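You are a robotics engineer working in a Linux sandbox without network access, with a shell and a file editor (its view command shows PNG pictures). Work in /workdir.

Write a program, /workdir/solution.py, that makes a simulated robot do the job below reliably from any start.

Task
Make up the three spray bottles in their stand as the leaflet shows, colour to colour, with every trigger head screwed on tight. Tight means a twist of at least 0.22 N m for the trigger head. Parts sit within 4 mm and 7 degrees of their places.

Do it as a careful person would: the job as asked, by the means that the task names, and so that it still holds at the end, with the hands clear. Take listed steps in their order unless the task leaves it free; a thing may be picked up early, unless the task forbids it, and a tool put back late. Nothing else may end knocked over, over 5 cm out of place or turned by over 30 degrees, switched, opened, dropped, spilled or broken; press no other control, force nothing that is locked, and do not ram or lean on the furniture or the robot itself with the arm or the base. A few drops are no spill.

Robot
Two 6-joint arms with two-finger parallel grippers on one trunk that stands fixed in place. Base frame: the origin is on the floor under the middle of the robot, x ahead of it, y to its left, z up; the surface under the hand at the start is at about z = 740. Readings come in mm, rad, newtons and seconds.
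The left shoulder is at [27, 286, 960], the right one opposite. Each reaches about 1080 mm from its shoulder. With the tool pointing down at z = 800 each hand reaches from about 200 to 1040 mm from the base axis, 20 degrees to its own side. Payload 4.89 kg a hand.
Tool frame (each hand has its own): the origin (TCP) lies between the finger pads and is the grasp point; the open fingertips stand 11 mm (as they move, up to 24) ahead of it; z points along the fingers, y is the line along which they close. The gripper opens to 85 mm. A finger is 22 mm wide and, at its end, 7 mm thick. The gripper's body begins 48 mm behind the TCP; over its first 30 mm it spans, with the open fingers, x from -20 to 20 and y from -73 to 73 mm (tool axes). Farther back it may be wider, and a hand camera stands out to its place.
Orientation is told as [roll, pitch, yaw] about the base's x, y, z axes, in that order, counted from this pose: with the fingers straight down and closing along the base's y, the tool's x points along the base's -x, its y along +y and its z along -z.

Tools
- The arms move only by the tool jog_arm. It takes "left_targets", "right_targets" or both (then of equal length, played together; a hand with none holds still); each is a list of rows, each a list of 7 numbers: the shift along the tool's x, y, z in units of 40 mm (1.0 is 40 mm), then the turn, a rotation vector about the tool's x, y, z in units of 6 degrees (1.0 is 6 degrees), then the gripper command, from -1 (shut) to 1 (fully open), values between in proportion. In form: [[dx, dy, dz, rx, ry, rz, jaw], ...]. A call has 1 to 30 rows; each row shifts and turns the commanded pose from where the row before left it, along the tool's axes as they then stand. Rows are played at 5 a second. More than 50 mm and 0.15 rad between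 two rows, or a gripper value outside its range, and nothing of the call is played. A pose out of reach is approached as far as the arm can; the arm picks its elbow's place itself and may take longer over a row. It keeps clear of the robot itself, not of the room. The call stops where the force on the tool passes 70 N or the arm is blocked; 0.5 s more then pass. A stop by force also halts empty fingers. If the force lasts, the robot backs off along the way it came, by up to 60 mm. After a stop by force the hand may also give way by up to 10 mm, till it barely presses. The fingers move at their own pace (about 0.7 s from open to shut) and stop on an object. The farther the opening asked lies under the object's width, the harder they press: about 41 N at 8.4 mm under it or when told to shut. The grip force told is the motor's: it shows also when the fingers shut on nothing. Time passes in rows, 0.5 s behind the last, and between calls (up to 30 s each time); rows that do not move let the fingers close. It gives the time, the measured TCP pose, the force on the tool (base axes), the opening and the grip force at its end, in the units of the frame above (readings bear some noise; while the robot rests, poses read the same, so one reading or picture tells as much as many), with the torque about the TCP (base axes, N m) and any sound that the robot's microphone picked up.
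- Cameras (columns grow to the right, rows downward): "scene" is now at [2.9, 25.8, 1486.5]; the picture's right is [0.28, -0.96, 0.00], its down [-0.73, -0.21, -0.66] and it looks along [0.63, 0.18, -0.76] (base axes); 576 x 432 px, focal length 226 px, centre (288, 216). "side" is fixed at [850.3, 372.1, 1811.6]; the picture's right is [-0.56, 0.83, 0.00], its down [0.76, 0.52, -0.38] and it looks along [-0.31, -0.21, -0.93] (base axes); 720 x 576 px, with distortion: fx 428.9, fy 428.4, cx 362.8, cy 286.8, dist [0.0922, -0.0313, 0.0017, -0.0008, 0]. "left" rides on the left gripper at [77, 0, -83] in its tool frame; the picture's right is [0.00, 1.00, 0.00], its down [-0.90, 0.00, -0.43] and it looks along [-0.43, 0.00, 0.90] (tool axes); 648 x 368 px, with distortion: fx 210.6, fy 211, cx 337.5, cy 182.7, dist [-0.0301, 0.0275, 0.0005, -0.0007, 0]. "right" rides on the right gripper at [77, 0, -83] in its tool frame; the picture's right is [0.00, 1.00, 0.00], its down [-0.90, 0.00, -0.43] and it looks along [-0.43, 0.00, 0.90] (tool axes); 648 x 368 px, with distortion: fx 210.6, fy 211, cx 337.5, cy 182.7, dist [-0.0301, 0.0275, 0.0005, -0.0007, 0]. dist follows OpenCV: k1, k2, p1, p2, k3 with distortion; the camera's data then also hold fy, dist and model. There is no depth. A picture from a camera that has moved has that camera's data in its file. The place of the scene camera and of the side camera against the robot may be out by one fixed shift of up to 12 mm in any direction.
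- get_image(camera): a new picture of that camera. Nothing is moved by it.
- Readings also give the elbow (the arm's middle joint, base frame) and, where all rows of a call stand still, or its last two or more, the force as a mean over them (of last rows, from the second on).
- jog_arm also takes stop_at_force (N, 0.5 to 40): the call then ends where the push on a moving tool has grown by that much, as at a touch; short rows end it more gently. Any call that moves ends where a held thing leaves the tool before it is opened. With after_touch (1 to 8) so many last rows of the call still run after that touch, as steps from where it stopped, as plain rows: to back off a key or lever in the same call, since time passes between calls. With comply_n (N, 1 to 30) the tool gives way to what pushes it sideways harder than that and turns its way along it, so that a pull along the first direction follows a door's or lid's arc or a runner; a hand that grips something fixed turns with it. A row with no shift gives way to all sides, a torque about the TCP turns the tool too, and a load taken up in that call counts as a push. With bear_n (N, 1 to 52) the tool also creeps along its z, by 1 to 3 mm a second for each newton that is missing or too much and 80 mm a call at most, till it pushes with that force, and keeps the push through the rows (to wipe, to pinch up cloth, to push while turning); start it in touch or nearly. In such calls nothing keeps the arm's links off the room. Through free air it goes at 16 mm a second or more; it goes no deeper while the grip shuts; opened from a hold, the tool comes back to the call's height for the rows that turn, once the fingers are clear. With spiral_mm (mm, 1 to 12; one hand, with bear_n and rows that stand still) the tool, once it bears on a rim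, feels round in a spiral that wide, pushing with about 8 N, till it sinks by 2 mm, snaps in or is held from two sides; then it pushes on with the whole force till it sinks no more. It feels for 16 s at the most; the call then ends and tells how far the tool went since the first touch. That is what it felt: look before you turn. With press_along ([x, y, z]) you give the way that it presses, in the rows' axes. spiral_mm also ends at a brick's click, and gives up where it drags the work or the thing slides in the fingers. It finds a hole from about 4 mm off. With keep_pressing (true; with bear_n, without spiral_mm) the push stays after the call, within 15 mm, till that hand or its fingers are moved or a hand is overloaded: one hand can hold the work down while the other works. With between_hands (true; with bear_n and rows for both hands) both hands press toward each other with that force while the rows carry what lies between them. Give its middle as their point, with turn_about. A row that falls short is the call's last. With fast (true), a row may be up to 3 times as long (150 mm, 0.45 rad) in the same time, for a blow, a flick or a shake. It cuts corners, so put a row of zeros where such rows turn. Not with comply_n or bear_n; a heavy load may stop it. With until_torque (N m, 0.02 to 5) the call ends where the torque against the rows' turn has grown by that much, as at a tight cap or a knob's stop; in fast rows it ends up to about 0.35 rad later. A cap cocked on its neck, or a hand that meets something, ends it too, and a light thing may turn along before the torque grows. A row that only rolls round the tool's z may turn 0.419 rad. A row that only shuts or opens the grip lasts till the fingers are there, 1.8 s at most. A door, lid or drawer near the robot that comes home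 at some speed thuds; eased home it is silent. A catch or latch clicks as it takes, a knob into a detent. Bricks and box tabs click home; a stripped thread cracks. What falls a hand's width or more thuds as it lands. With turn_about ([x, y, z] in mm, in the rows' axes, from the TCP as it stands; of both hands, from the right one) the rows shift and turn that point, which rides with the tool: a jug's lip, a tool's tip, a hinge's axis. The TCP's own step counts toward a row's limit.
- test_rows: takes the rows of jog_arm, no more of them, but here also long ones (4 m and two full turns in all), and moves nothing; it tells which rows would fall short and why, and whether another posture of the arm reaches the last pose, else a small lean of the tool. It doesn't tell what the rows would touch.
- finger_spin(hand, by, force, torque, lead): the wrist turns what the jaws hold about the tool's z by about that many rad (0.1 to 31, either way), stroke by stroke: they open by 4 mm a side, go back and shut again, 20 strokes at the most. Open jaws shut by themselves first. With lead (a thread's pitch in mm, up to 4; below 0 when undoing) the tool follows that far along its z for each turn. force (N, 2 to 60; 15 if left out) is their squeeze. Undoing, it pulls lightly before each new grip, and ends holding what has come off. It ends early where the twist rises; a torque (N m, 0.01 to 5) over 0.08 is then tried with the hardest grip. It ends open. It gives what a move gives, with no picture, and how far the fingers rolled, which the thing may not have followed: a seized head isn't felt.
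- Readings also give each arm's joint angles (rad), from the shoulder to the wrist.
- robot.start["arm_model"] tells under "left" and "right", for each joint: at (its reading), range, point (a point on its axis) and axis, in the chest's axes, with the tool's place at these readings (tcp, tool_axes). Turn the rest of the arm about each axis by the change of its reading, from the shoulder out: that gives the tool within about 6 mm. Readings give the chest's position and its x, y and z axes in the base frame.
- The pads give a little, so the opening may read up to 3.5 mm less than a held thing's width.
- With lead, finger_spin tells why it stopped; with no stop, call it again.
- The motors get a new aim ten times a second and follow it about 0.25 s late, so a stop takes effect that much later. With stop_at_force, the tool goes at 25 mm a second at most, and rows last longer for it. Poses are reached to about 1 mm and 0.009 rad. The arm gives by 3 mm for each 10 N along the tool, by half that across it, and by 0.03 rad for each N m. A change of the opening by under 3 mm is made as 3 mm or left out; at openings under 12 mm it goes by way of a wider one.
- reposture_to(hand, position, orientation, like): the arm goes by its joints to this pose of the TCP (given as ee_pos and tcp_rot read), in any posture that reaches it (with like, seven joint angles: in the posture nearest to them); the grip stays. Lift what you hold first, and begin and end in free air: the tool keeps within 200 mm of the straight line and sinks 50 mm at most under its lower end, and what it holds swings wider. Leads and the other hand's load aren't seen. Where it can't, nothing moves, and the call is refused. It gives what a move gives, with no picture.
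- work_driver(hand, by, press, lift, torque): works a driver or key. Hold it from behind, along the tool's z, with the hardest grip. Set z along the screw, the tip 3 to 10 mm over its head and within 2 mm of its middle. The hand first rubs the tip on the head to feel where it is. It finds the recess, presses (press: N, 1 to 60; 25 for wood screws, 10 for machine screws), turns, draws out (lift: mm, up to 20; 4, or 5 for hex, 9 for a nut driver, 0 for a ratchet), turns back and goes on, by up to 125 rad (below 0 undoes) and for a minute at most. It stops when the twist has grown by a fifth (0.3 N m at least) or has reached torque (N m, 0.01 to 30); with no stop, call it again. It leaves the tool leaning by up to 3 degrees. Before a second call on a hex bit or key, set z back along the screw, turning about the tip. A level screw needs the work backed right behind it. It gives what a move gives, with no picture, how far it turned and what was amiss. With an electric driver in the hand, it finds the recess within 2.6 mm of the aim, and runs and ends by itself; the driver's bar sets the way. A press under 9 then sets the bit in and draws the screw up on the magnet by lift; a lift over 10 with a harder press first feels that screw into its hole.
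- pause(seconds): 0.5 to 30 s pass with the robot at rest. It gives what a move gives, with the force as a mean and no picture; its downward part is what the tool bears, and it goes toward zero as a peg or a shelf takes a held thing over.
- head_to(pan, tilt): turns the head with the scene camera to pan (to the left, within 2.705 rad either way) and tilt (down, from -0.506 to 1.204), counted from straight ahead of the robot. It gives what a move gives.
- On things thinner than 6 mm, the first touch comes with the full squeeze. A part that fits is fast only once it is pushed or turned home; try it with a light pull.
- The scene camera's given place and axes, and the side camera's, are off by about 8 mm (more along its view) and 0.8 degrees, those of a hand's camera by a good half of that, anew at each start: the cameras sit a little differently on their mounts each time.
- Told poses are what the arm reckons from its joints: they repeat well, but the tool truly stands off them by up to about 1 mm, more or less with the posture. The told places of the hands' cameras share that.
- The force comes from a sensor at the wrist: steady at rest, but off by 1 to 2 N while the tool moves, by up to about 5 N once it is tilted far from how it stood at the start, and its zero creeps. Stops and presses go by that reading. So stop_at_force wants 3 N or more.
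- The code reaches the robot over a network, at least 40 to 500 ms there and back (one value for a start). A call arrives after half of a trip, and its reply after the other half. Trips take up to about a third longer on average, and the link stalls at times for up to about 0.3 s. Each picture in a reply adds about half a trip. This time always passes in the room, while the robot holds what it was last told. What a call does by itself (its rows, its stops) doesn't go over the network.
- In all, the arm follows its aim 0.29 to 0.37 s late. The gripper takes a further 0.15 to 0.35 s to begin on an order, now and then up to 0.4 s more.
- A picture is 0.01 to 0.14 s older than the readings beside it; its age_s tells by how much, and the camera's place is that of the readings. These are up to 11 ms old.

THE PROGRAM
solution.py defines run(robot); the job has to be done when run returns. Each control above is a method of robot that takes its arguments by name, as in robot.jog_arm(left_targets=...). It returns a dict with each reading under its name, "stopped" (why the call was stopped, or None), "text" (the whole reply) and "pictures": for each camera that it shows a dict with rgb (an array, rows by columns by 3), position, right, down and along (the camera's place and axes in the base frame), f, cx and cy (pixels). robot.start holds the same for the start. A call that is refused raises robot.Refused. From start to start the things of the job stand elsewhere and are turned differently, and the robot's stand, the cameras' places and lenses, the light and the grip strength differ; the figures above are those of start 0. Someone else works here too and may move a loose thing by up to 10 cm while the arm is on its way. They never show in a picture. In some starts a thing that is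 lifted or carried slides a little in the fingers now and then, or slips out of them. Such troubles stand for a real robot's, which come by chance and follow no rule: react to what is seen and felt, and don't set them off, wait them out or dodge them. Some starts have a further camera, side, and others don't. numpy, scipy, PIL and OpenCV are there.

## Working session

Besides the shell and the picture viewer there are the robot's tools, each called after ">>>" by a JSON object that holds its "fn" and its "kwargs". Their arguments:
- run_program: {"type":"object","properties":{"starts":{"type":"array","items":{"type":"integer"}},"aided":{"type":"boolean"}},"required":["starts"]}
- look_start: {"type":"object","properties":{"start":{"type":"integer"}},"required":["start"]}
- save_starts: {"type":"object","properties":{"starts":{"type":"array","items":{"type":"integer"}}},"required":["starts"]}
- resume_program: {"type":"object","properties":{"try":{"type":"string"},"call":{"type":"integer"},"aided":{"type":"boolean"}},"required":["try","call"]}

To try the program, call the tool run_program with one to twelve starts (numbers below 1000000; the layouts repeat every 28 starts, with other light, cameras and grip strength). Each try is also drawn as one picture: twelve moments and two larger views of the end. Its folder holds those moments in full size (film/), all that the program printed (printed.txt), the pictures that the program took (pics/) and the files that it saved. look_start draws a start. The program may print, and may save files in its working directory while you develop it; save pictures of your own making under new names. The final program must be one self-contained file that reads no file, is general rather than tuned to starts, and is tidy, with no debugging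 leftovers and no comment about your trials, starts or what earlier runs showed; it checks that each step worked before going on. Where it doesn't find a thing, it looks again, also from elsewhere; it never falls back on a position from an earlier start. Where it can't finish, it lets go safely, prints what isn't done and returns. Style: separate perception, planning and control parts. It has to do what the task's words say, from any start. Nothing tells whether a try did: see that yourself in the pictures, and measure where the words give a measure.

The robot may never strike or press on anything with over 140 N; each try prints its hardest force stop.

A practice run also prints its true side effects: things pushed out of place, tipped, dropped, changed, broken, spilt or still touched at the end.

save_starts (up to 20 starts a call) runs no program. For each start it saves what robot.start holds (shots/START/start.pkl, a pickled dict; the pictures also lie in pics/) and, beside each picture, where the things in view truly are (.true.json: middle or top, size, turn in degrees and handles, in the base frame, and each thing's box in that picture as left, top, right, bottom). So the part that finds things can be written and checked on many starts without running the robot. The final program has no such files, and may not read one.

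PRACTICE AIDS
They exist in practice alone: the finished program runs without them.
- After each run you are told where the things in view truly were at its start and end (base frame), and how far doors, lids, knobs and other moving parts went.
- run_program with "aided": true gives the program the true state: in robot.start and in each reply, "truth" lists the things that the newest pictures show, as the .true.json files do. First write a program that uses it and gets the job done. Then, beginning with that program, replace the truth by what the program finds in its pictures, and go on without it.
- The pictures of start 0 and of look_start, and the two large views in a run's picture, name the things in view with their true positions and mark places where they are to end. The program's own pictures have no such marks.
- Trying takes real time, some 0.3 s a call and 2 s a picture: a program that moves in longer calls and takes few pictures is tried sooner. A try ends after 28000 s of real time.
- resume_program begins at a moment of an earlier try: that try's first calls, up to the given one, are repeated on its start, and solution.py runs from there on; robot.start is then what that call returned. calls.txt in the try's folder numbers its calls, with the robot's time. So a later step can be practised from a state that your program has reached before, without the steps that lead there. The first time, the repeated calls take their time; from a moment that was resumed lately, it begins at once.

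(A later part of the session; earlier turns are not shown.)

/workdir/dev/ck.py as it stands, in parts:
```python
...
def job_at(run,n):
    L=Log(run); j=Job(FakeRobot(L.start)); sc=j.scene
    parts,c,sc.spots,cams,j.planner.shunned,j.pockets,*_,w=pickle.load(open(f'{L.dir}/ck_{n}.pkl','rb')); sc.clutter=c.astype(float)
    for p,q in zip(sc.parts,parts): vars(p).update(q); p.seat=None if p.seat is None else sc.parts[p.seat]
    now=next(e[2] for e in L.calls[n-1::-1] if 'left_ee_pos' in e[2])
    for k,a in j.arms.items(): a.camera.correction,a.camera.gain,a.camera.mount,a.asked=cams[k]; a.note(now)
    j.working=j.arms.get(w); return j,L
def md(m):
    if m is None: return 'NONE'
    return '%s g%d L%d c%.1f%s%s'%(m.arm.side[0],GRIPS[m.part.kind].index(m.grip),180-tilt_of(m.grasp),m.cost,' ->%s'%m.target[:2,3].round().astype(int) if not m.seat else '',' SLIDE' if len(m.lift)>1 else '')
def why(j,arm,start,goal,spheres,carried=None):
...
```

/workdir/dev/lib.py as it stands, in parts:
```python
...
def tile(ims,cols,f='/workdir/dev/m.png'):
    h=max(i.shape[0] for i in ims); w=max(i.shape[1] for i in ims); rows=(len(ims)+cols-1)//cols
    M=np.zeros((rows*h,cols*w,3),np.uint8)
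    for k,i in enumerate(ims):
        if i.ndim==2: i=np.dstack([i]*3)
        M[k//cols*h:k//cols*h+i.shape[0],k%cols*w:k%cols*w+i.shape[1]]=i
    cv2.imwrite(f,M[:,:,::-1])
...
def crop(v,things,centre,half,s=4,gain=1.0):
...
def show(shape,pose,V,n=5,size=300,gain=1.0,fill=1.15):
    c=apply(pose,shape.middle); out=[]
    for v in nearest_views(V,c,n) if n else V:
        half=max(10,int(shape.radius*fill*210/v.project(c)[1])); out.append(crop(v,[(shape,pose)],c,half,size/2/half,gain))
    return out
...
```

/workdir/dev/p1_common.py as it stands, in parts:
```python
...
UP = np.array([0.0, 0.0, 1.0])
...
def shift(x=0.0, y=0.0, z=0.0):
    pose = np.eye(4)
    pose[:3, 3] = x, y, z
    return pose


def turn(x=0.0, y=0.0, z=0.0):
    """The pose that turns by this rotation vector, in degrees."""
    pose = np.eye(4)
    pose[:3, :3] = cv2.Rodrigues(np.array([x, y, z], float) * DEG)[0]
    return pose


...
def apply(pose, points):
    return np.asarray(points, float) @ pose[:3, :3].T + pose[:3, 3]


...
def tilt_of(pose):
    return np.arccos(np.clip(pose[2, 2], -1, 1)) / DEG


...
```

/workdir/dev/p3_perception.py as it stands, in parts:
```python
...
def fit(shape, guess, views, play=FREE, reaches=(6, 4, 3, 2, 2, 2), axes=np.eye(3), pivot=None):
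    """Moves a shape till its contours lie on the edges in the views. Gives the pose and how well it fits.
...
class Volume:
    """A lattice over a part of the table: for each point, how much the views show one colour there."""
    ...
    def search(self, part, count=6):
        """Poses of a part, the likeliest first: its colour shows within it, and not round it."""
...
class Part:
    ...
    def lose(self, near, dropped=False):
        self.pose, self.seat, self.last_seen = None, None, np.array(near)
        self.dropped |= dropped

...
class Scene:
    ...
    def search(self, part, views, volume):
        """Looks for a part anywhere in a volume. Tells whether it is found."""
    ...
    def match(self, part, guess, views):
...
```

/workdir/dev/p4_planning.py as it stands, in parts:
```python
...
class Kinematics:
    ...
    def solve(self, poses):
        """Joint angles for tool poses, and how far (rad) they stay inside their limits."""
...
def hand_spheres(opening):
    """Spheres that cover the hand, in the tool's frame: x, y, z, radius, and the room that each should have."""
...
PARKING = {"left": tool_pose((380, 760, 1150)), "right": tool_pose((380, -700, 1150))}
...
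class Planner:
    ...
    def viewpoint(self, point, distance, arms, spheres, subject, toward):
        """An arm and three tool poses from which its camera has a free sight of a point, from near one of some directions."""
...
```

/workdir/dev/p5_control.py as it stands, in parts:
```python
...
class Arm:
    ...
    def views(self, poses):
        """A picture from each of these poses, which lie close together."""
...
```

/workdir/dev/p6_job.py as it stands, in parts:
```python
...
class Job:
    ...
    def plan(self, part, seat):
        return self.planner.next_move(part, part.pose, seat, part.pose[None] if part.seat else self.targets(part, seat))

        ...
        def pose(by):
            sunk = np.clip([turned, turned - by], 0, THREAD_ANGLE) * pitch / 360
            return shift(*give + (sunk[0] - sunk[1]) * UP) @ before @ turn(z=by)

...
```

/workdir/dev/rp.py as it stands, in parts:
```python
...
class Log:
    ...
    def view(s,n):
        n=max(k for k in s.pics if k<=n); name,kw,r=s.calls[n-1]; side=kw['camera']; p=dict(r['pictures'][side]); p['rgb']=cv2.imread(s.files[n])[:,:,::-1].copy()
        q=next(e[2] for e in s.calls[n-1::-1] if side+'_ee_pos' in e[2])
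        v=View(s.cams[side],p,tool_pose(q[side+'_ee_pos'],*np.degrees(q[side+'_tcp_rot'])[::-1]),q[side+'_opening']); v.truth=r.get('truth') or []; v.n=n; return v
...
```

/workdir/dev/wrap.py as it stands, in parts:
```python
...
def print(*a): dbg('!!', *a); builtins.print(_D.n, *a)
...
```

```bash
cd /workdir/dev; cat > q1.py <<'E'
from ck import *
j,L=job_at('032_start33',706)
j.planner.shunned=[]
part=j.scene.heads['blue']; seat=part.seat
print(seat, {k:(a.pose[:3,3],tilt_of(a.pose),a.opening,a.asked,a.kinematics.solve(a.pose)) for k,a in j.arms.items()}, j.working.side)
m=j.plan(part,seat); print(md(m))
point=(part.pose@m.grasp)[:3,3]
f=j.planner.viewpoint(point,200,[m.arm],hand_spheres(85),part,UP)
print(f[0].side,f[1][0])
a=j.working
why(j,a,a.pose,PARKING[a.side] if a is not m.arm else f[1][0],hand_spheres(round(float(a.opening))))
for n in range(699,707):
    name,kw,r=L.calls[n-1]
    if name=='jog_arm': print(n,list(kw),r['right_ee_pos'],r['right_opening'],r['stopped'])
E
python q1.py
```

```text
<lib.Part object at 0x7fd22e3e51d0> {'left': (array([ 380.4,  760.1, 1151.8]), np.float64(179.82811266146084), array(85.2), 85, (array([ 1.11, -0.11,  1.65,  1.55,  1.57,  1.11]), array(1.15))), 'right': (array([403.9, 220.1, 966. ]), np.float64(114.2197922105638), array(40.8), 41, (array([1.17, 0.73, 1.63, 3.1 , 2.56, 0.75]), array(0.29)))} right
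l g0 L0 c0.0
left [[   0.      1.      0.    508.95]
 [   0.97   -0.      0.26  177.77]
 [   0.26    0.     -0.97 1071.37]
 [   0.      0.      0.      1.  ]]
start [403.9 220.1 966. ] (array([1.17, 0.73, 1.63, 3.1 , 2.56, 0.75]), array(0.29)) goal [ 380. -700. 1150.] (array([-1.04, -0.21,  1.74,  1.53,  1.57, -1.04]), array(1.06))
 h 966 [2, 186, 2] worst -22.9 at 28 [566.27  96.02 996.48] sphere [ 84.   0. -97.  30.  20.] room -21.4
 h 1046 [12, 186, 2] worst -4.9 at 11 [ 403.9  220.1 1046. ] sphere wrist0 room -3.4
 h 1136 [21, 186, 2] worst -13.4 at 16 [ 405.58  224.09 1101.33] sphere wrist0 room -11.9
 h 1246 [27, 186, 25] worst -27.9 at 18 [ 410.22  235.06 1156.86] sphere wrist0 room -26.4
 h 1366 [51, 186, 62] worst -48.5 at 32 [ 418.76  255.27 1215.59] sphere wrist0 room -47.0
700 ['left_targets'] [497.6, 219.6, 1003.8] 34.8 None
701 ['right_targets', 'stop_at_force'] [495.7, 221.5, 976.3] 34.8 None
702 ['right_targets', 'stop_at_force'] [494.8, 221.4, 935.4] 34.8 stopped in row 19 (right hand): the force on the tool changed by as much as was asked; the commanded pose now lies on the row's line, as far along as the tool got
703 ['right_targets'] [494.4, 222.4, 935.4] 40.8 None
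704 ['right_targets', 'stop_at_force'] [476.7, 222.1, 932.7] 40.8 None
705 ['right_targets'] [403.9, 220.1, 966.0] 40.8 None
```

```bash
cd /workdir/dev; sed -n 330,602p p3_perception.py
```

```text
        other = sample(right, patches - offsets[:, None, None] * (1, 0))
        differences = (other - seen)[..., :3]
        differences -= differences.mean(1, keepdims=True)
        offsets = offsets + np.clip((differences * slopes).sum((1, 2)) / energy * 1.3, -0.5, 0.5)
    doubt = np.sqrt((differences ** 2).sum((1, 2)) / energy)
    good = (doubt < 0.5) & (np.minimum(seen, other)[..., 3].min(1) > 0.99)
    depths = lens[0, 0] * span / offsets[good]
    rays = np.c_[patches[good].mean(1), np.ones(good.sum())] @ np.linalg.inv(flat).T @ axes.T
    return first.eye + rays * depths[:, None], rays * (depths / offsets[good] * (0.15 + doubt[good]))[:, None]


def relief(triplets):
    """Points on what stands on the table, each seen by two pairs of views or more, with their error vectors."""
    clouds = []
    for first, second in (pair for triplet in triplets for pair in itertools.combinations(triplet, 2)):
        points, errors = stereo(first, second)
        doubts, heights = np.linalg.norm(errors, axis=1), points[:, 2] - TABLE
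        kept = (heights > 2 + 1.3 * doubts) & (heights < 300) & (doubts < 16) & (points[:, 0] > TABLE_EDGE)
        clouds.append(np.c_[points, errors][kept])
    found = np.vstack(clouds)
    support = sum(cKDTree(cloud[:, :3]).query(found[:, :3], k=[2], distance_upper_bound=5)[0][:, 0] < 5 for cloud in clouds)
    return thinned(found[support > 1], 2.5)


def read_marks(pose, views):
    """The stand's pose with the marked side as its front, the colours from left to right, and how sure that is."""
    readings = []
    for front in (pose, pose @ turn(z=180)):
        scores = np.zeros((3, 3))
        for pocket, x in enumerate(POCKETS):
            mark = apply(front, block(x + np.arange(-18, 19, 6), (-28,), (23, 26, 29)))
            wall = apply(front, block((x - 33, x + 33), (-28,), (23, 29)))
            total, weights = np.zeros(3), 1e-6
            for view in views:
                spots, beside = view.project(mark)[0], view.project(wall)[0]
                sight = view.eye - mark.mean(0)
                height = -unit(sight) @ front[:3, 1] * 20 * view.camera.lens[0, 0] / np.linalg.norm(sight)
                if height > 2 and view.shows(np.vstack([spots, beside])).all():
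                    weight = (height / 5) ** 2 * sample(view.likeness("black"), beside[None]).mean() ** 2
                    levels = np.log(np.median(sample(view.rgb, spots[None])[0], axis=0)[[0, 2, 1]] + 0.02)
                    total += weight * np.clip((1.5 * (levels - levels.mean()) - 0.35) / 0.2, -1, 1)
                    weights += weight
            scores[pocket] = total / max(weights, 1.0)
        for order in itertools.permutations(range(3)):
            as_in_leaflet = 1.5 * (order == (0, 1, 2))
            readings.append((scores[range(3), order].sum() + as_in_leaflet, front, [COLOURS[i] for i in order]))
    readings.sort(key=lambda reading: -reading[0])
    return readings[0][1], readings[0][2], readings[0][0] - readings[1][0]


class Part:
    """One of the things of the job. Its pose is None while it isn't known; a head is turned so far down its thread."""

    def __init__(self, kind, colour, shape):
        self.kind, self.colour, self.shape = kind, colour, shape
        self.name = f"{colour} {kind}" if colour in COLOURS else kind
        self.round = kind in ("collar", "tube")
        self.pose = None
        self.last_seen = np.array([520, 150, TABLE])
        self.seat = None
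        self.turned = 0.0
        self.rounds = 0
        self.done = False
        self.dropped = False
        self.troubles = 0

    def lose(self, near, dropped=False):
        self.pose, self.seat, self.last_seen = None, None, np.array(near)
        self.dropped |= dropped

    @property
    def middle(self):
        return apply(self.pose, self.shape.middle)

    def rests(self):
        """The ways in which it can stand or lie; what has been dropped may also lean or rest on an end."""
        yaws = np.arange(0, 360, 15)
        ways = {"stand": [(turn(), np.arange(0, 180, 5))],
                "bottle": [(turn(), yaws[:12]), (turn(x=90), yaws), (turn(y=90), yaws)],
                "collar": [(turn(), [0]), (turn(x=90), yaws[::2])],
                "tube": [(turn(x=86.4), np.arange(0, 360, 4))],
                "head": [(turn(y=tilt), yaws) for tilt in (0, 94, -94, 180)]}[self.kind]
        if self.dropped:
            tilts = {"tube": (24, 33, 42, 51, 60, 69, 78, 96), "head": (-72, -129, 81)}.get(self.kind, ())
            ways += [(turn(x=tilt), ways[0][1]) for tilt in tilts]
        return [pose for tilt, angles in ways for pose in resting(self.shape, tilt, angles, 4 * (self.kind != "stand"))]

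    def template(self):
        """Points within its coloured pieces, and points just round them."""
        lattice = np.random.default_rng(0).permutation(self.shape.lattice(self.shape.radius / 40 + 0.6, border=10))
        distances = self.shape.distances(lattice)[:, self.shape.colours == self.colour].min(1)
        labelled = (self.kind == "bottle") & (np.abs(lattice[:, 2] - 63) < 30)
        return lattice[(distances < -0.5) & ~labelled][:90], lattice[np.abs(distances - 7) < 2][:150]


class Scene:
    """What the robot knows of the table: the parts, points on everything else, and bare spots."""

    AREA = (150, -560), (1000, 950)
    GOOD = {"stand": 0.5, "bottle": 0.42, "collar": 0.52, "tube": 0.28, "head": 0.4}
    FAIR = {"stand": 0.3, "bottle": 0.25, "collar": 0.25, "tube": 0.15, "head": 0.22}

    def __init__(self):
        self.stand = Part("stand", "black", STAND)
        self.bottles = {colour: Part("bottle", colour, BOTTLES[colour]) for colour in COLOURS}
        self.heads = {colour: Part("head", colour, HEADS[colour]) for colour in COLOURS}
        self.collars = [Part("collar", "yellow", COLLAR) for _ in COLOURS]
        self.tubes = [Part("tube", "white", TUBE) for _ in COLOURS]
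        self.parts = [self.stand, *self.bottles.values(), *self.heads.values(), *self.collars, *self.tubes]
        self.clutter = np.zeros((0, 6))
        self.spots = np.zeros((0, 3))

    def take_in(self, triplets, parts, area=AREA):
        """Notes what stands on the table, and looks there for these parts."""
        views = [triplet[0] for triplet in triplets] if len(triplets) > 1 else triplets[0]
        self.clutter = np.vstack([self.clutter, relief(triplets)])
        self.sift_clutter()
        volume = Volume(views, *area)
        for part in parts:
            if self.search(part, views, volume):
                self.sift_clutter()

    def apart(self, points, border):
        """Which of these points lie farther than the border from every part."""
        free = np.ones(len(points), bool)
        for part in self.parts:
            if part.pose is not None:
                near = np.flatnonzero(np.linalg.norm(points - part.middle, axis=1) < part.shape.radius + border)
                free[near] &= part.shape.distances(apply(inverse(part.pose), points[near])).min(1) > border
        return free

    def sift_clutter(self):
        """Drops the points that, within their errors, lie on a part, and the lone ones."""
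        for share in (0, 1, -1, 2, -2, 3, -3, 4, -4):
            self.clutter = self.clutter[self.apart(self.clutter[:, :3] + share * self.clutter[:, 3:], 5)]
        points = self.clutter[:, :3]
        self.clutter = self.clutter[cKDTree(points).query_ball_point(points, 10, return_length=True) > 3]

    def find_spots(self, views):
        """Places between the parts where the table shows no edge: x, y and the bare radius."""
        low, size = np.array(self.AREA[0]), tuple(np.subtract(self.AREA[1], self.AREA[0]) // 3)
        plane = np.array([[3, 0, low[0]], [0, 3, low[1]], [0, 0, TABLE + 3], [0, 0, 1]])
        total = sum(view.flattened("edge", plane, size) for view in views)
        bare = ndimage.distance_transform_edt(total[..., 0] < 0.55 * total[..., 1]) * 3
        known = np.vstack([part.middle[:2] for part in self.parts if part.pose is not None])
        sides = ConvexHull(np.vstack([known, known.mean(0) + block((-20, 20), (-20, 20), (0,))[:, :2]])).equations
        rows, columns = np.nonzero(bare[::7, ::7] > 20)
        spots = np.c_[low + 21 * np.c_[columns, rows], bare[7 * rows, 7 * columns]]
        self.spots = spots[(spots[:, :2] @ sides[:, :2].T + sides[:, 2]).max(1) < spots[:, 2]]

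    def flanges(self):
        """Poses of upright tubes under small, lone clusters of points at about a tube's height."""
        tops = self.clutter[np.abs(self.clutter[:, 2] - TABLE - 168) < 18, :3]
        tall = cKDTree(self.clutter[self.clutter[:, 2] > TABLE + 110, :2])
        for _ in range(8):
            if len(tops):
                inner, outer = (tall.query_ball_point(tops[:, :2], radius, return_length=True) for radius in (19, 50))
                cluster = np.linalg.norm(tops[:, :2] - tops[np.argmax(4 * inner - 3 * outer), :2], axis=1) < 30
                yield shift(*np.median(tops[cluster], axis=0) - 160 * UP)
                tops = tops[~cluster]

    def search(self, part, views, volume):
        """Looks for a part anywhere in a volume. Tells whether it is found."""
        if part.kind == "tube" and self.choose(part, views, self.flanges()):
            return True
        guesses = volume.search(part)
        if part is self.stand and part.pose is not None:
            guesses = [guess @ turn(z=180 * (guess[:3, 0] @ part.pose[:3, 0] < 0)) for guess in guesses]
        return self.choose(part, views, guesses)

    def choose(self, part, views, guesses, tries=None):
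        """Takes the guess that fits best, if it fits well, doesn't float and no other part is there."""
        def underside(pose):
            return apply(pose, part.shape.vertices)[:, 2].min()

        places, best = [], (None, self.GOOD[part.kind])
        tries = tries or (2 if part.kind in ("stand", "collar") else 6)
        for guess in guesses:
            middle = apply(guess, part.shape.middle)
            tried = sum(np.linalg.norm(middle - place) < part.shape.radius / 2 + 15 for place in places)
            if tried < tries and len(places) < 42 and self.vacant(part, guess):
                places.append(middle)
                pose, mark = self.match(part, guess, nearest_views(views, middle, 7))
                if mark > best[1] and TABLE - 10 < underside(pose) < underside(guess) + 25 and self.vacant(part, pose):
                    best = pose, mark
        if best[0] is not None:
            self.set_pose(part, shift(z=max(TABLE - underside(best[0]), 0)) @ best[0])
        return best[0] is not None

    def vacant(self, part, pose):
        """Whether no other part of its colour is where this one would be."""
        middle = apply(pose, part.shape.middle)[None]
        return all(other.shape.distances(apply(inverse(other.pose), middle)).min() > 17 for other in self.parts
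                   if other is not part and other.pose is not None and other.colour == part.colour and not part.seat)

    def set_pose(self, part, pose):
        """Notes where a part is; what sits on it has gone along."""
        if part.pose is not None:
            for other in self.parts:
                if other.seat is part:
                    self.set_pose(other, pose @ inverse(part.pose) @ other.pose)
        part.pose = pose

    def match(self, part, guess, views):
        if part.kind == "stand":
            return fit(self.with_load(part), guess, views, (30, 30, 1, 0.1, 0.1, 10))
        if part.kind == "tube" and tilt_of(guess) < 10:
            return fit(part.shape, guess, views, (10, 10, 3, 0.4, 0.4, 1), pivot=apply(guess, (0, 0, 160)))
        pose, mark = fit(part.shape, guess, views)
        if part.kind == "collar" and part.dropped:
            ways = [(pose, mark), fit(part.shape, pose @ turn(x=180), views)]
            pose, mark = max(ways, key=lambda way: way[1] - 0.025 * way[0][2, 2])
        lean, middle = wrap(tilt_of(pose), 180), apply(pose, part.shape.middle)
        if abs(lean) < (20 if part.seat else 8):
            level = shift(*middle) @ turn(*lean * unit(np.cross(pose[:3, 2], UP))) @ shift(*-middle) @ pose
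            level, level_mark = fit(part.shape, level, views, (5, 5, 5, 0.01, 0.01, 5), (3, 2, 2))
            if level_mark > mark - 0.15:
                return level, max(mark, level_mark)
        return pose, mark

    def look_closely(self, part, triplet):
        """Refines a part's pose, or finds it nearby, and notes what lies round it. Tells whether it is found."""
        middle = part.middle[:2]
        low = (np.linalg.norm(self.clutter[:, :2] - middle, axis=1) < part.shape.radius + 25) & (self.clutter[:, 2] < TABLE + 25)
        fresh = relief([triplet])
        self.clutter = np.vstack([self.clutter[~low], fresh[np.linalg.norm(fresh[:, :2] - middle, axis=1) < 200]])
        found = self.choose(part, triplet, [part.pose]) or self.search(part, triplet, Volume(triplet, middle - 220, middle + 220))
        self.sift_clutter()
        return found

    def still_there(self, part, view, earlier):
        """Whether a new view shows a part where the earlier ones did; if so, its pose is refined."""
        pose, mark = fit(part.shape, part.pose, [view], (1.5, 1.5, 0.7, 0.5, 0.5, 2), (8, 6, 4, 3, 2, 2))
        leniency = 1 + min(part.troubles, 3) / 3
        least = self.FAIR[part.kind] * (0.55 if part.kind == "tube" else 1) / leniency
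        if mark < least or np.linalg.norm(apply(pose, part.shape.middle) - part.middle) > 3 * leniency:
            return False
        return self.choose(part, [*earlier, view], [part.pose]) or True

    def with_load(self, part):
        """The shape of a part with what shows of the parts that sit on it."""
        pieces = list(zip(part.shape.colours, part.shape.pieces))
        for other in self.parts:
            if other.seat is part:
                load = TUBE_TOP if other.kind == "tube" else self.with_load(other)
                pieces += zip(load.colours, [apply(inverse(part.pose) @ other.pose, piece) for piece in load.pieces])
        return Shape(*pieces)

    def sight_seat(self, seat, views):
        """Refines the pose of the stand, or of a bottle in it. Tells whether it is where it was, as far as they show."""
        neck = apply(seat.pose, (0, 0, 150))
        if seat is self.stand:
            pose, mark = fit(STAND, seat.pose, views, (3, 3, 0.5, 0.1, 0.1, 1.5))
        elif any(view.project(neck)[1] > 40 and view.shows(view.project(neck)[0]) for view in views):
            pose, mark = fit(self.with_load(seat), seat.pose, views, (3, 3, 0.7, 0.15, 0.15, 4), pivot=neck)
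        else:
            return True
        if mark > 0.3:
            self.set_pose(seat, pose)
        return mark > 0.3

    def frame_shown(self, seat, views):
        """The base frame as views from the other arm show it, going by a seat: the arms don't agree to the millimetre."""
        pose, mark = fit(self.with_load(seat), seat.pose, views, (3, 3, 0.2, 0.05, 0.05, 0.05), axes=views[0].pose[:3, :3])
        return pose @ inverse(seat.pose) if mark > 0.3 else np.eye(4)

    def sits(self, part, target, views):
        """Whether the views show a part on its seat, in the target's pose."""
        shape = {"collar": COLLAR_ON_NECK, "tube": TUBE_TOP}.get(part.kind, part.shape)
        pose, mark = fit(shape, target, views, (1.5, 1.5, 1, 0.5, 0.5, 3))
        return mark > self.FAIR[part.kind] and np.linalg.norm(apply(pose - target, shape.middle)) < 3.5
```

```bash
cd /workdir/dev; cat > q1.py <<'E'
from rp import *
L=Log('032_start49')
for n in list(range(790,797)):
    name,kw,r=L.calls[n-1]
    if name=='jog_arm': print(n,len(kw['left_targets']),r['left_ee_pos'],r['left_ft_force'],r['left_opening'],r['stopped'],r.get('heard'))
for n in L.pics:
    if 786<n<840:
        v=L.view(n); print(n,v.tool[:3,3].round(),[(t['centre'],t['yaw'],t['tilt']) for t in v.truth if t['name']=='trigger head' and t['centre'][2]<900])
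tile([crop(L.view(n),[],(554,-72,781),60,2.7) for n in (790,804,811,821,831,853,865,880)],4)
E
python q1.py; sed -n 228,300p p3_perception.py
```

```text
791 1 [524.8, -92.4, 776.9] [-0.6, -1.4, -0.3] 34.7 None None
792 1 [524.7, -92.4, 816.6] [-0.7, -1.4, -0.8] 34.7 None None
794 22 [518.8, -87.2, 933.5] [-0.9, -1.3, -0.3] 24.5 stopped in row 4 (left hand): the held thing left the tool; the commanded pose is now the measured one None
795 1 [518.8, -87.3, 933.2] [-0.6, -1.3, -0.4] 45.2 None None
796 1 [518.5, -87.0, 963.2] [-0.5, -1.4, -0.5] 45.2 None None
787 [541. -87. 804.] [([529.0, -74.0, 765.0], 20.0, 94)]
790 [525. -92. 777.] [([529.0, -74.0, 765.0], 20.0, 94)]
800 [484. -69. 980.] [([554.0, -72.0, 781.0], 20.0, 178)]
802 [ 484. -104.  979.] [([554.0, -72.0, 781.0], 20.0, 178)]
804 [516. -86. 974.] [([554.0, -72.0, 781.0], 20.0, 178)]
807 [551.  33. 959.] [([554.0, -72.0, 781.0], 20.0, 178)]
809 [567.  59. 943.] [([554.0, -72.0, 781.0], 20.0, 178)]
811 [529.  55. 939.] [([554.0, -72.0, 781.0], 20.0, 178)]
817 [ 478. -144.  967.] [([554.0, -72.0, 781.0], 20.0, 178)]
819 [ 448. -126.  967.] [([554.0, -72.0, 781.0], 20.0, 178)]
821 [ 451. -157.  945.] [([554.0, -72.0, 781.0], 20.0, 178)]
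827 [770. -29. 896.] [([554.0, -72.0, 781.0], 20.0, 178)]
829 [799. -45. 894.] [([554.0, -72.0, 781.0], 20.0, 178)]
831 [800.  -8. 899.] [([554.0, -72.0, 781.0], 20.0, 178)]
834 [ 474. -199.  961.] [([554.0, -72.0, 781.0], 20.0, 178)]
836 [ 492. -230.  961.] [([554.0, -72.0, 781.0], 20.0, 178)]
838 [ 511. -198.  964.] [([554.0, -72.0, 781.0], 20.0, 178)]
        for view in views:
            seen = contour(shape, pose, view, spacing=max(2.0, reach * 0.7))
            if seen is None:
                continue
            points, spots, normals, colours = seen
            offsets, quality = find_edges(view, spots, normals, colours, reach)
            slopes = normals @ view.matrix[:2, :3] - np.outer((normals * spots).sum(1), view.matrix[2, :3])
            slopes /= view.project(points)[1][:, None]
            rates = np.c_[slopes @ axes, np.cross(points - centre, slopes) @ axes * DEG]
            weights = quality / (1 + (offsets / (reach * 0.45)) ** 2) * min(1.0, 50 / len(spots)) * 4 / reach ** 2
            normal, pull = normal + (rates.T * weights) @ rates, pull + (rates.T * weights) @ offsets
            marks.append((np.mean(quality * np.exp(-0.5 * (offsets / 0.8) ** 2)), len(spots)))
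        if not marks:
            return guess, 0.0
        step = np.linalg.solve(normal, pull) * (1.3 if reach > 2 else 1.0)
        pose = shift(*(centre + axes @ step[:3])) @ turn(*(axes @ step[3:])) @ shift(*-centre) @ pose
        centre, moved = centre + axes @ step[:3], moved + step
    marks, counts = np.array(marks).T
    return pose, np.average(marks, weights=counts * (marks + 0.2))


def nearest_views(views, point, count):
    """The views that show this point best."""
    def remoteness(view):
        pixel, depth = view.project(np.asarray(point))
        return np.linalg.norm(view.eye - point) ** 2 / max(depth, 1) + 1e4 * (depth < 20 or not view.shows(pixel))
    return sorted(views, key=remoteness)[:count]


class Volume:
    """A lattice over a part of the table: for each point, how much the views show one colour there."""

    STEP, LAYER = 3.0, 6.0

    def __init__(self, views, low, high):
        self.views, self.low = views, np.array(low, float)
        self.size = tuple(((np.array(high) - low) / self.STEP).astype(int))
        self.layer = functools.lru_cache(40)(self.slice)

    def slice(self, colour, level):
        plane = np.array([[self.STEP, 0, self.low[0]], [0, self.STEP, self.low[1]], [0, 0, TABLE + level * self.LAYER], [0, 0, 1]])
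        total = sum(view.flattened(colour, plane, self.size) for view in self.views)
        return total[..., 0] / (total[..., 1] + 0.05)

    def mean(self, colour, points):
        """The mean over a set of points, for each place on the table that the set can be shifted to."""
        total = np.zeros(self.size[::-1], np.float32)
        for x, y, level in np.round((points - TABLE * UP) / (self.STEP, self.STEP, self.LAYER)).astype(int):
            (width, height), layer = self.size, self.layer(colour, level)
            total[max(-y, 0):height - max(y, 0), max(-x, 0):width - max(x, 0)] += \
                layer[max(y, 0):height - max(-y, 0), max(x, 0):width - max(-x, 0)]
        return total / len(points)

    def search(self, part, count=6):
        """Poses of a part, the likeliest first: its colour shows within it, and not round it."""
        inside, around = part.template()
        found = []
        for rest in part.rests():
            shell = apply(rest, around)
            scores = self.mean(part.colour, apply(rest, inside)) - self.mean(part.colour, shell[shell[:, 2] > TABLE - 3])
            rows, columns = np.nonzero((scores == cv2.dilate(scores, np.ones((11, 11)))) & (scores > 0.4 * scores.max()))
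            for index in np.argsort(-scores[rows, columns])[:count]:
                place = self.low + self.STEP * np.array([columns[index], rows[index]])
                found.append((scores[rows[index], columns[index]], shift(*place) @ rest))
        return [pose for _, pose in sorted(found, key=lambda entry: -entry[0])]


def resting(shape, tilt, yaws, height=4.0):
    """Poses of a thing that rests over the origin with this tilt, at each of the yaws."""
    middle = apply(tilt, shape.middle)
    rest = shift(-middle[0], -middle[1], TABLE + height - apply(tilt, shape.vertices)[:, 2].min()) @ tilt
    return [turn(z=yaw) @ rest for yaw in yaws]
```

View /workdir/dev/m.png

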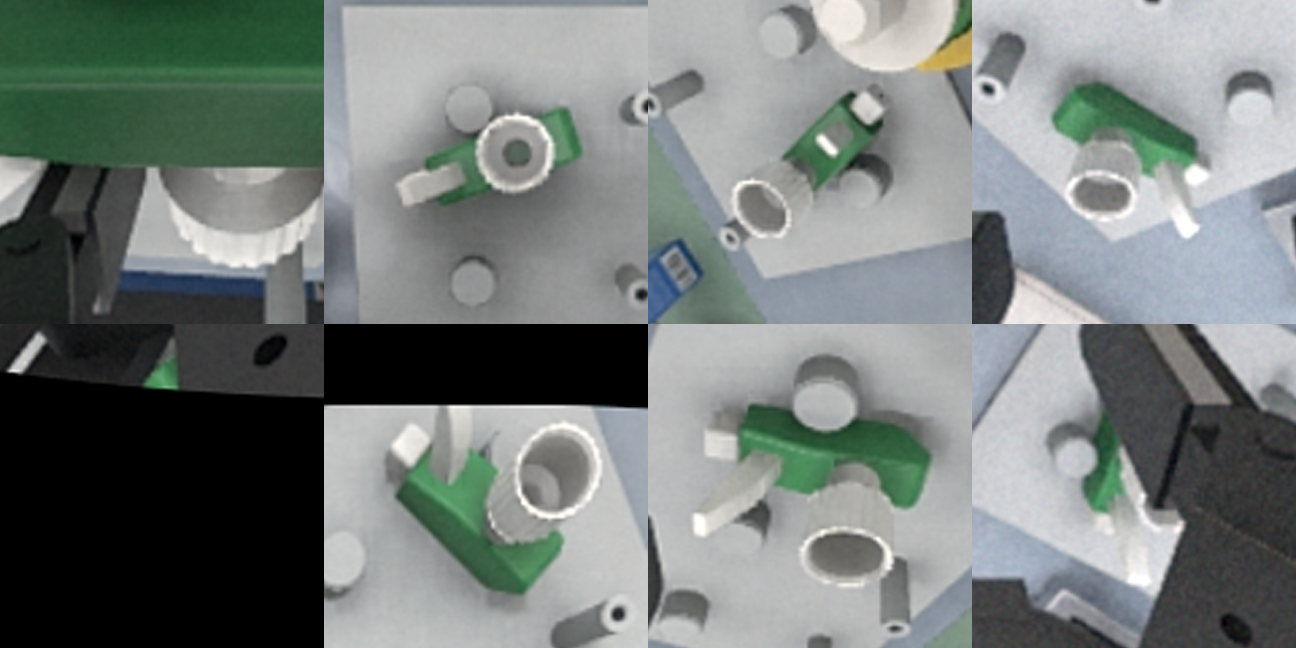

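```bash
cd /workdir/dev; sed -n 168,227p p3_perception.py; cat > q1.py <<'E'
from ck import *
j,L=job_at('032_start49',771); sc=j.scene; part=sc.heads['green']; part.lose((522,-69,922),True)
ims=[]
for a,b in (800,804),(807,811),(817,821),(862,872),(876,880):
    V=L.views(a,b)[-3:]
    vol=Volume(V,np.array([222,-369]),np.array([822,231])); G=vol.search(part)
    print(a,len(G))
    res=[]
    for k,g in enumerate(G[:40]):
        m=apply(g,part.shape.middle)
        if np.linalg.norm(m[:2]-(554,-72))<40:
            p,mark=sc.match(part,g,V); res.append((mark,k,pz(part.shape,g),pz(part.shape,p),p))
    print(' first6',[(r[1],round(r[0],2)) for r in res[:6]])
    for r in sorted(res,key=lambda r:-r[0])[:2]: print('  ',r[:4])
    best=max((fit(part.shape,shift(554,-72,781)@turn(z=y)@turn(y=180)@shift(*-part.shape.middle),V) for y in range(0,360,10)),key=lambda r:r[1])
    print('  true',best[1],pz(part.shape,best[0])); ims+=show(part.shape,best[0],V,1,260)
tile(ims,5)
E
python q1.py
```

```text
    sides = []
    for piece in np.argsort(-np.linalg.norm(apply(pose, shape.middles) - view.eye, axis=1)):
        if shape.colours[piece]:
            first, last = shape.starts[piece:piece + 2]
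            hull = cv2.convexHull(pixels[first:last].astype(np.float32), returnPoints=False)[:, 0] + first
            cv2.fillConvexPoly(canvas, ((pixels[hull] - low) * zoom * 16).astype(np.int32), int(codes[piece]), shift=4)
            sides.append(np.stack([hull, np.roll(hull, -1), np.full(len(hull), piece)], 1))
    start, end, pieces = np.vstack(sides).T
    runs = pixels[end] - pixels[start]
    lengths = np.cumsum(np.linalg.norm(runs, axis=1))
    stations = np.interp(np.arange(0.5, lengths[-1], spacing), np.r_[0, lengths], np.arange(len(lengths) + 1))
    side, share = stations.astype(int), stations[:, None] % 1
    points = corners[start[side]] * (1 - share) + corners[end[side]] * share
    spots, normals = view.project(points)[0], unit(runs[side, ::-1] * (1, -1))

    def painted(offset):
        columns, rows = np.round((spots + offset * normals - low) * zoom).astype(int).T
        return canvas[rows, columns] == codes[pieces[side]]

    colours = shape.colours[pieces[side]]
    seen = painted(-0.8) & ~painted(0.8) & ~painted(1.6) & view.shows(spots) & (colours != "hidden")
    return (points[seen], spots[seen], normals[seen], colours[seen]) if seen.sum() > 7 else None


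def find_edges(view, spots, normals, colours, reach):
    """For each contour point, how far along its normal the fitting edge lies, and how well it fits."""
    steps = np.arange(-2 * reach - 4, 2 * reach + 5) / 2
    lines = spots[:, None] + steps[None, :, None] * normals[:, None]
    rgb = sample(view.rgb, lines)
    change = np.linalg.norm(rgb[:, 5:-1] - rgb[:, 1:-5], axis=2)
    before, peak, after = change[:, :-2], change[:, 1:-1], change[:, 2:]
    match = np.zeros_like(peak)
    for colour in set(colours):
        likeness = sample(view.likeness(colour), lines[colours == colour])
        inner, outer = np.maximum(likeness[:, :-8], likeness[:, 2:-6]), likeness[:, 8:]
        if colour == "white":
            match[colours == colour] = np.clip(4 * inner - 1, 0, 1) * np.where(inner > outer, 0.7, 0.45)
        else:
            match[colours == colour] = np.clip(2 * (inner - outer), 0, 1)
    quality = match * np.clip(peak / 0.15, 0, 1) * (peak >= before) * (peak > after)
    best = (quality * np.exp(-0.5 * (steps[4:-4] / reach) ** 2) * peak ** 0.25).argmax(1)
    rows = np.arange(len(best))
    before, peak, after = before[rows, best], peak[rows, best], after[rows, best]
    offsets = steps[4:-4][best] + 0.25 * np.clip((after - before) / np.maximum(2 * peak - before - after, 1e-6), -1, 1)
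    return offsets, quality[rows, best] * view.shows(spots + offsets[:, None] * normals)


FREE = (30, 30, 30, 20, 20, 20)


def fit(shape, guess, views, play=FREE, reaches=(6, 4, 3, 2, 2, 2), axes=np.eye(3), pivot=None):
    """Moves a shape till its contours lie on the edges in the views. Gives the pose and how well it fits.

    The play tells how far it may shift along the axes (mm) and turn about them (degrees).
    """
    pose, moved = guess, np.zeros(6)
    centre = apply(guess, shape.middle) if pivot is None else np.array(pivot, float)
    stiffness = 1 / np.array(play, float) ** 2
    for reach in reaches:
        normal, pull, marks = np.diag(stiffness), -stiffness * moved, []
800 760
 first6 []
  true 0.6819128983286096 [555.1 -73.  780.5] yaw 4.4 tilt 179.1
807 817
 first6 [(3, np.float64(0.27)), (7, np.float64(0.18)), (24, np.float64(0.11))]
   (np.float64(0.26590049341599775), 3, '[558.  -78.  791.3] yaw 15.0 tilt 129.0', '[558.3 -86.6 785.8] yaw 24.2 tilt 128.3')
   (np.float64(0.18230829159733972), 7, '[558.  -78.  791.3] yaw 0.0 tilt 129.0', '[558.2 -73.2 797.5] yaw 20.5 tilt 128.9')
  true 0.4628796011289258 [554.3 -73.8 781.5] yaw -95.3 tilt 179.4
817 917
 first6 [(0, np.float64(0.17)), (1, np.float64(0.17)), (3, np.float64(0.2)), (4, np.float64(0.19)), (6, np.float64(0.18)), (7, np.float64(0.21))]
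   (np.float64(0.6035820714138347), 13, '[549.  -81.  777.3] yaw 0.0 tilt 180.0', '[553.6 -72.8 781.9] yaw 19.2 tilt 180.0')
   (np.float64(0.6013300751940059), 29, '[549.  -72.  777.4] yaw 0.0 tilt 180.0', '[553.6 -72.8 781.8] yaw 18.0 tilt 180.0')
  true 0.6033314263164227 [554.  -72.6 781.5] yaw -40.3 tilt 178.2
862 889
 first6 []
  true 0.4714519327059228 [549.5 -87.6 776. ] yaw 88.0 tilt 167.8
876 376
 first6 [(0, np.float64(0.2)), (1, np.float64(0.2)), (2, np.float64(0.19)), (3, np.float64(0.32)), (4, np.float64(0.17)), (5, np.float64(0.13))]
   (np.float64(0.37917537614583763), 17, '[540.  -69.  760.6] yaw 15.0 tilt 94.0', '[523.1 -68.9 742.4] yaw -5.7 tilt 122.4')
   (np.float64(0.31970049833933817), 3, '[561.  -48.  791.3] yaw -150.0 tilt 129.0', '[547.2 -47.1 779.4] yaw 178.4 tilt 124.7')
  true 0.5005862690473665 [553.3 -72.7 779.9] yaw 52.8 tilt 178.4
```

View /workdir/dev/m.png

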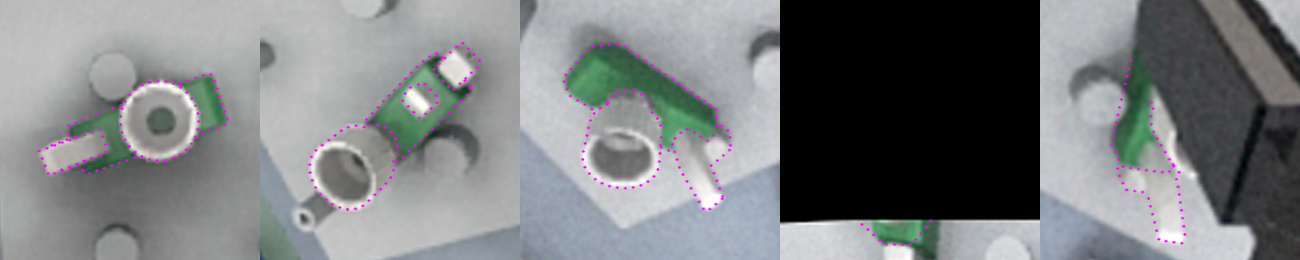

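```bash
cd /workdir/dev; sed -n 1,160p p3_perception.py; cat ed.py
```

```text
# ======================================================================================
# Perception
# ======================================================================================

class Camera:
    """A hand camera: its lens, its colour balance, and how it really sits on its mount."""

    def __init__(self, picture):
        self.size = picture["rgb"].shape[1::-1]
        self.lens = np.array([[picture["f"], 0, picture["cx"] - 0.5], [0, picture["fy"], picture["cy"] - 0.5], [0, 0, 1]])
        self.maps = cv2.initUndistortRectifyMap(self.lens, np.array(picture["dist"], float), None, self.lens,
                                                self.size, cv2.CV_32FC1)
        self.field = cv2.remap(np.ones(self.size[::-1], np.float32), *self.maps, cv2.INTER_LINEAR) > 0.99
        self.mount = None
        self.correction = np.eye(4)
        self.gain = np.ones(3, np.float32)

    def rays(self, pixels):
        return np.c_[pixels, np.ones(len(pixels))] @ np.linalg.inv(self.lens).T

    def calibrate(self, views):
        """Finds the mount's error from features that the views share, and balances the colours."""
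        sift, matcher = cv2.SIFT_create(1200, contrastThreshold=0.02), cv2.BFMatcher()
        features = []
        for view in views:
            points, marks = sift.detectAndCompute(cv2.cvtColor(view.raw, cv2.COLOR_RGB2GRAY), view.clear.astype(np.uint8))
            features.append((unit(self.rays(np.array([point.pt for point in points]) - 0.25)), marks))
        pairs = [(i, j, *features[i][0][best.queryIdx], *features[j][0][best.trainIdx])
                 for i, j in itertools.combinations(range(len(views)), 2) if gap(views[i].told, views[j].told)[0] > 60
                 for best, second in matcher.knnMatch(features[i][1], features[j][1], k=2)
                 if best.distance < 0.75 * second.distance]
        pairs, told = np.array(pairs), np.array([view.told for view in views])

        def misses(error, pairs):
            poses = told @ shift(*error[:3]) @ turn(*error[3:] / 20)
            first, second = poses[pairs[:, 0].astype(int)], poses[pairs[:, 1].astype(int)]
            a = np.einsum("nij,nj->ni", first[:, :3, :3], pairs[:, 2:5])
            b = np.einsum("nij,nj->ni", second[:, :3, :3], pairs[:, 5:])
            line = unit(second[:, :3, 3] - first[:, :3, 3])
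            across_a, across_b = np.cross(line, a), np.cross(line, b)
            return self.lens[0, 0] * (across_a * b).sum(1) / np.sqrt((across_a ** 2 + across_b ** 2).sum(1))

        error = np.zeros(6)
        for gate, scale in (8, 1.5), (2, 0.4), (1, 0.25):
            kept = pairs[np.abs(misses(error, pairs)) < gate]
            error = least_squares(lambda e: np.r_[misses(e, kept), 0.02 * e], error, loss="cauchy", f_scale=scale).x
        self.correction = shift(*error[:3]) @ turn(*error[3:] / 20)
        self.mount = np.mean([inverse(view.tool) @ view.told for view in views], axis=0)

        pixels = np.vstack([view.raw[view.clear][::17] for view in views]).astype(np.float32) + 1
        level = pixels.mean(1)
        pale = pixels[(np.ptp(pixels, axis=1) < 0.22 * level) & (level > np.median(level)) & (pixels.max(1) < 245)]
        tint = np.median(pale / pale.mean(1, keepdims=True), axis=0)
        self.gain = 1 / (tint * np.percentile(level, 90))


class View:
    """A picture without distortion, with the pose of its camera and of the tool."""

    def __init__(self, camera, picture, tool, opening):
        self.camera, self.tool = camera, tool
        self.raw = cv2.remap(picture["rgb"], *camera.maps, cv2.INTER_CUBIC)
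        axes = np.column_stack([picture["right"], picture["down"], picture["along"]])
        self.told = shift(*picture["position"])
        self.told[:3, :3] = Rotation.from_matrix(axes).as_matrix()
        self.opening = round(opening)
        self.settle()

    def settle(self):
        """Takes over the camera's calibration."""
        if self.camera.mount is not None:
            self.tool = self.told @ inverse(self.camera.mount)
        self.pose = self.told @ self.camera.correction
        self.eye = self.pose[:3, 3]
        self.matrix = self.camera.lens @ inverse(self.pose)[:3]
        border = 12 if self.camera.mount is None else 2
        self.framed = np.pad(self.camera.field & ~self.cover(gripper_shape(self.opening), self.tool, border), 1)

    @property
    def clear(self):
        """The pixels that show the room, and not the gripper."""
        return self.framed[1:-1, 1:-1]

    @property
    @functools.lru_cache(8)
    def rgb(self):
        return self.raw.astype(np.float32) * self.camera.gain

    def without(self, shape, pose):
        """The same picture, leaving out what a thing in this pose covers."""
        view = copy.copy(self)
        view.framed = np.pad(self.clear & ~self.cover(shape, pose, 3), 1)
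        return view

    def told_in(self, frame):
        """The same picture, with all poses told in this frame."""
        view = copy.copy(self)
        view.tool, view.pose, view.matrix = inverse(frame) @ self.tool, inverse(frame) @ self.pose, self.matrix @ frame
        view.eye = view.pose[:3, 3]
        return view

    def project(self, points):
        """Pixels of points, and their depths."""
        image = points @ self.matrix[:, :3].T + self.matrix[:, 3]
        return image[..., :2] / np.maximum(image[..., 2:], 1.0), image[..., 2]

    def cover(self, shape, pose, border):
        """The pixels that a thing covers."""
        mask = np.zeros(self.raw.shape[:2], np.uint8)
        pixels = np.clip(self.project(apply(pose, shape.vertices))[0], -3000, 3000)
        for piece in np.split(np.round(pixels).astype(np.int32), shape.starts[1:-1]):
            cv2.fillConvexPoly(mask, cv2.convexHull(piece), 1)
        return cv2.dilate(mask, cv2.getStructuringElement(cv2.MORPH_ELLIPSE, (2 * border + 1,) * 2)) > 0

    def shows(self, pixels):
        """Whether these pixels lie in the picture and clear of the gripper."""
        columns, rows = np.moveaxis(np.round(np.clip(pixels, -1, self.camera.size)).astype(int), -1, 0)
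        return self.framed[rows + 1, columns + 1]

    @functools.lru_cache(24)
    def likeness(self, colour):
        """How much each pixel is of this colour, or on an edge, from 0 to 1."""
        if colour == "edge":
            smooth = np.log(cv2.GaussianBlur(self.rgb, (0, 0), 0.8) + 0.05)
            steep = np.hypot(cv2.Sobel(smooth, -1, 1, 0), cv2.Sobel(smooth, -1, 0, 1)).max(2) > 0.3
            return cv2.dilate(steep.astype(np.float32), np.ones((3, 3)))
        red, green, blue = cv2.split(np.log(cv2.GaussianBlur(self.rgb, (0, 0), 0.6) + 0.05))
        top, bottom = np.maximum(np.maximum(red, green), blue), np.minimum(np.minimum(red, green), blue)
        measure, low, high = {
            "red": (red - np.maximum(green, blue) - np.abs(green - blue), 0.15, 0.55),
            "green": (green - (red + blue) / 2 - np.maximum(np.abs(red - blue) - 0.5, 0), 0.21, 0.43),
            "blue": (np.minimum(blue - (red + green) / 2, 2.5 * (blue - green)), 0.3, 0.65),
            "yellow": (np.minimum(np.minimum(red, green) - blue, 1.6 - 2 * np.abs(red - green - 0.15)), 0.4, 0.9),
            "white": (bottom - np.maximum(top - bottom - 0.1, 0), -1.1, 0.3),
            "black": (-top, 0.7, 1.5)}[colour]
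        return np.clip((measure - low) / (high - low), 0, 1)

    @functools.lru_cache(20)
    def weighted(self, colour):
        """A colour's likeness times a weight, and that weight; steep sights count the most."""
        rays = self.camera.rays(np.indices(self.camera.size).reshape(2, -1).T) @ self.pose[:3, :3].T
        weight = 255 * np.clip(-unit(rays)[:, 2], 0, 1).reshape(self.camera.size).T ** 2 * self.clear
        return np.dstack([self.likeness(colour) * weight, weight]).round().astype(np.uint8)

    def flattened(self, colour, plane, size):
        """The weighted likeness laid on a plane, which is given as a 4 x 3 matrix from cells to space."""
        flags = cv2.INTER_LINEAR | cv2.WARP_INVERSE_MAP
        return cv2.warpPerspective(self.weighted(colour), self.matrix @ plane, size, flags=flags) / np.float32(255)


def sample(image, pixels):
    """The image at these places between its pixels; they come as rows by columns by 2."""
    return cv2.remap(image, pixels.astype(np.float32), None, cv2.INTER_LINEAR, borderMode=cv2.BORDER_REPLICATE)


def contour(shape, pose, view, spacing=2.0):
    """The borders of a thing's colours in a view: points in space, pixels, outward normals, colours."""
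    corners = apply(pose, shape.vertices)
def sub(f,a,b):
    s=open(f).read(); assert s.count(a)==1,(f,a,s.count(a)); open(f,'w').write(s.replace(a,b))
def between(f,a,b,new):
    s=open(f).read(); assert s.count(a)==1,(f,a,s.count(a)); i=s.index(a); j=s.index(b,i+1) if b else len(s); open(f,'w').write(s[:i]+new+s[j:])
P1,P2,P3,P4,P5,P6='p1_common.py p2_shapes.py p3_perception.py p4_planning.py p5_control.py p6_job.py'.split()
```

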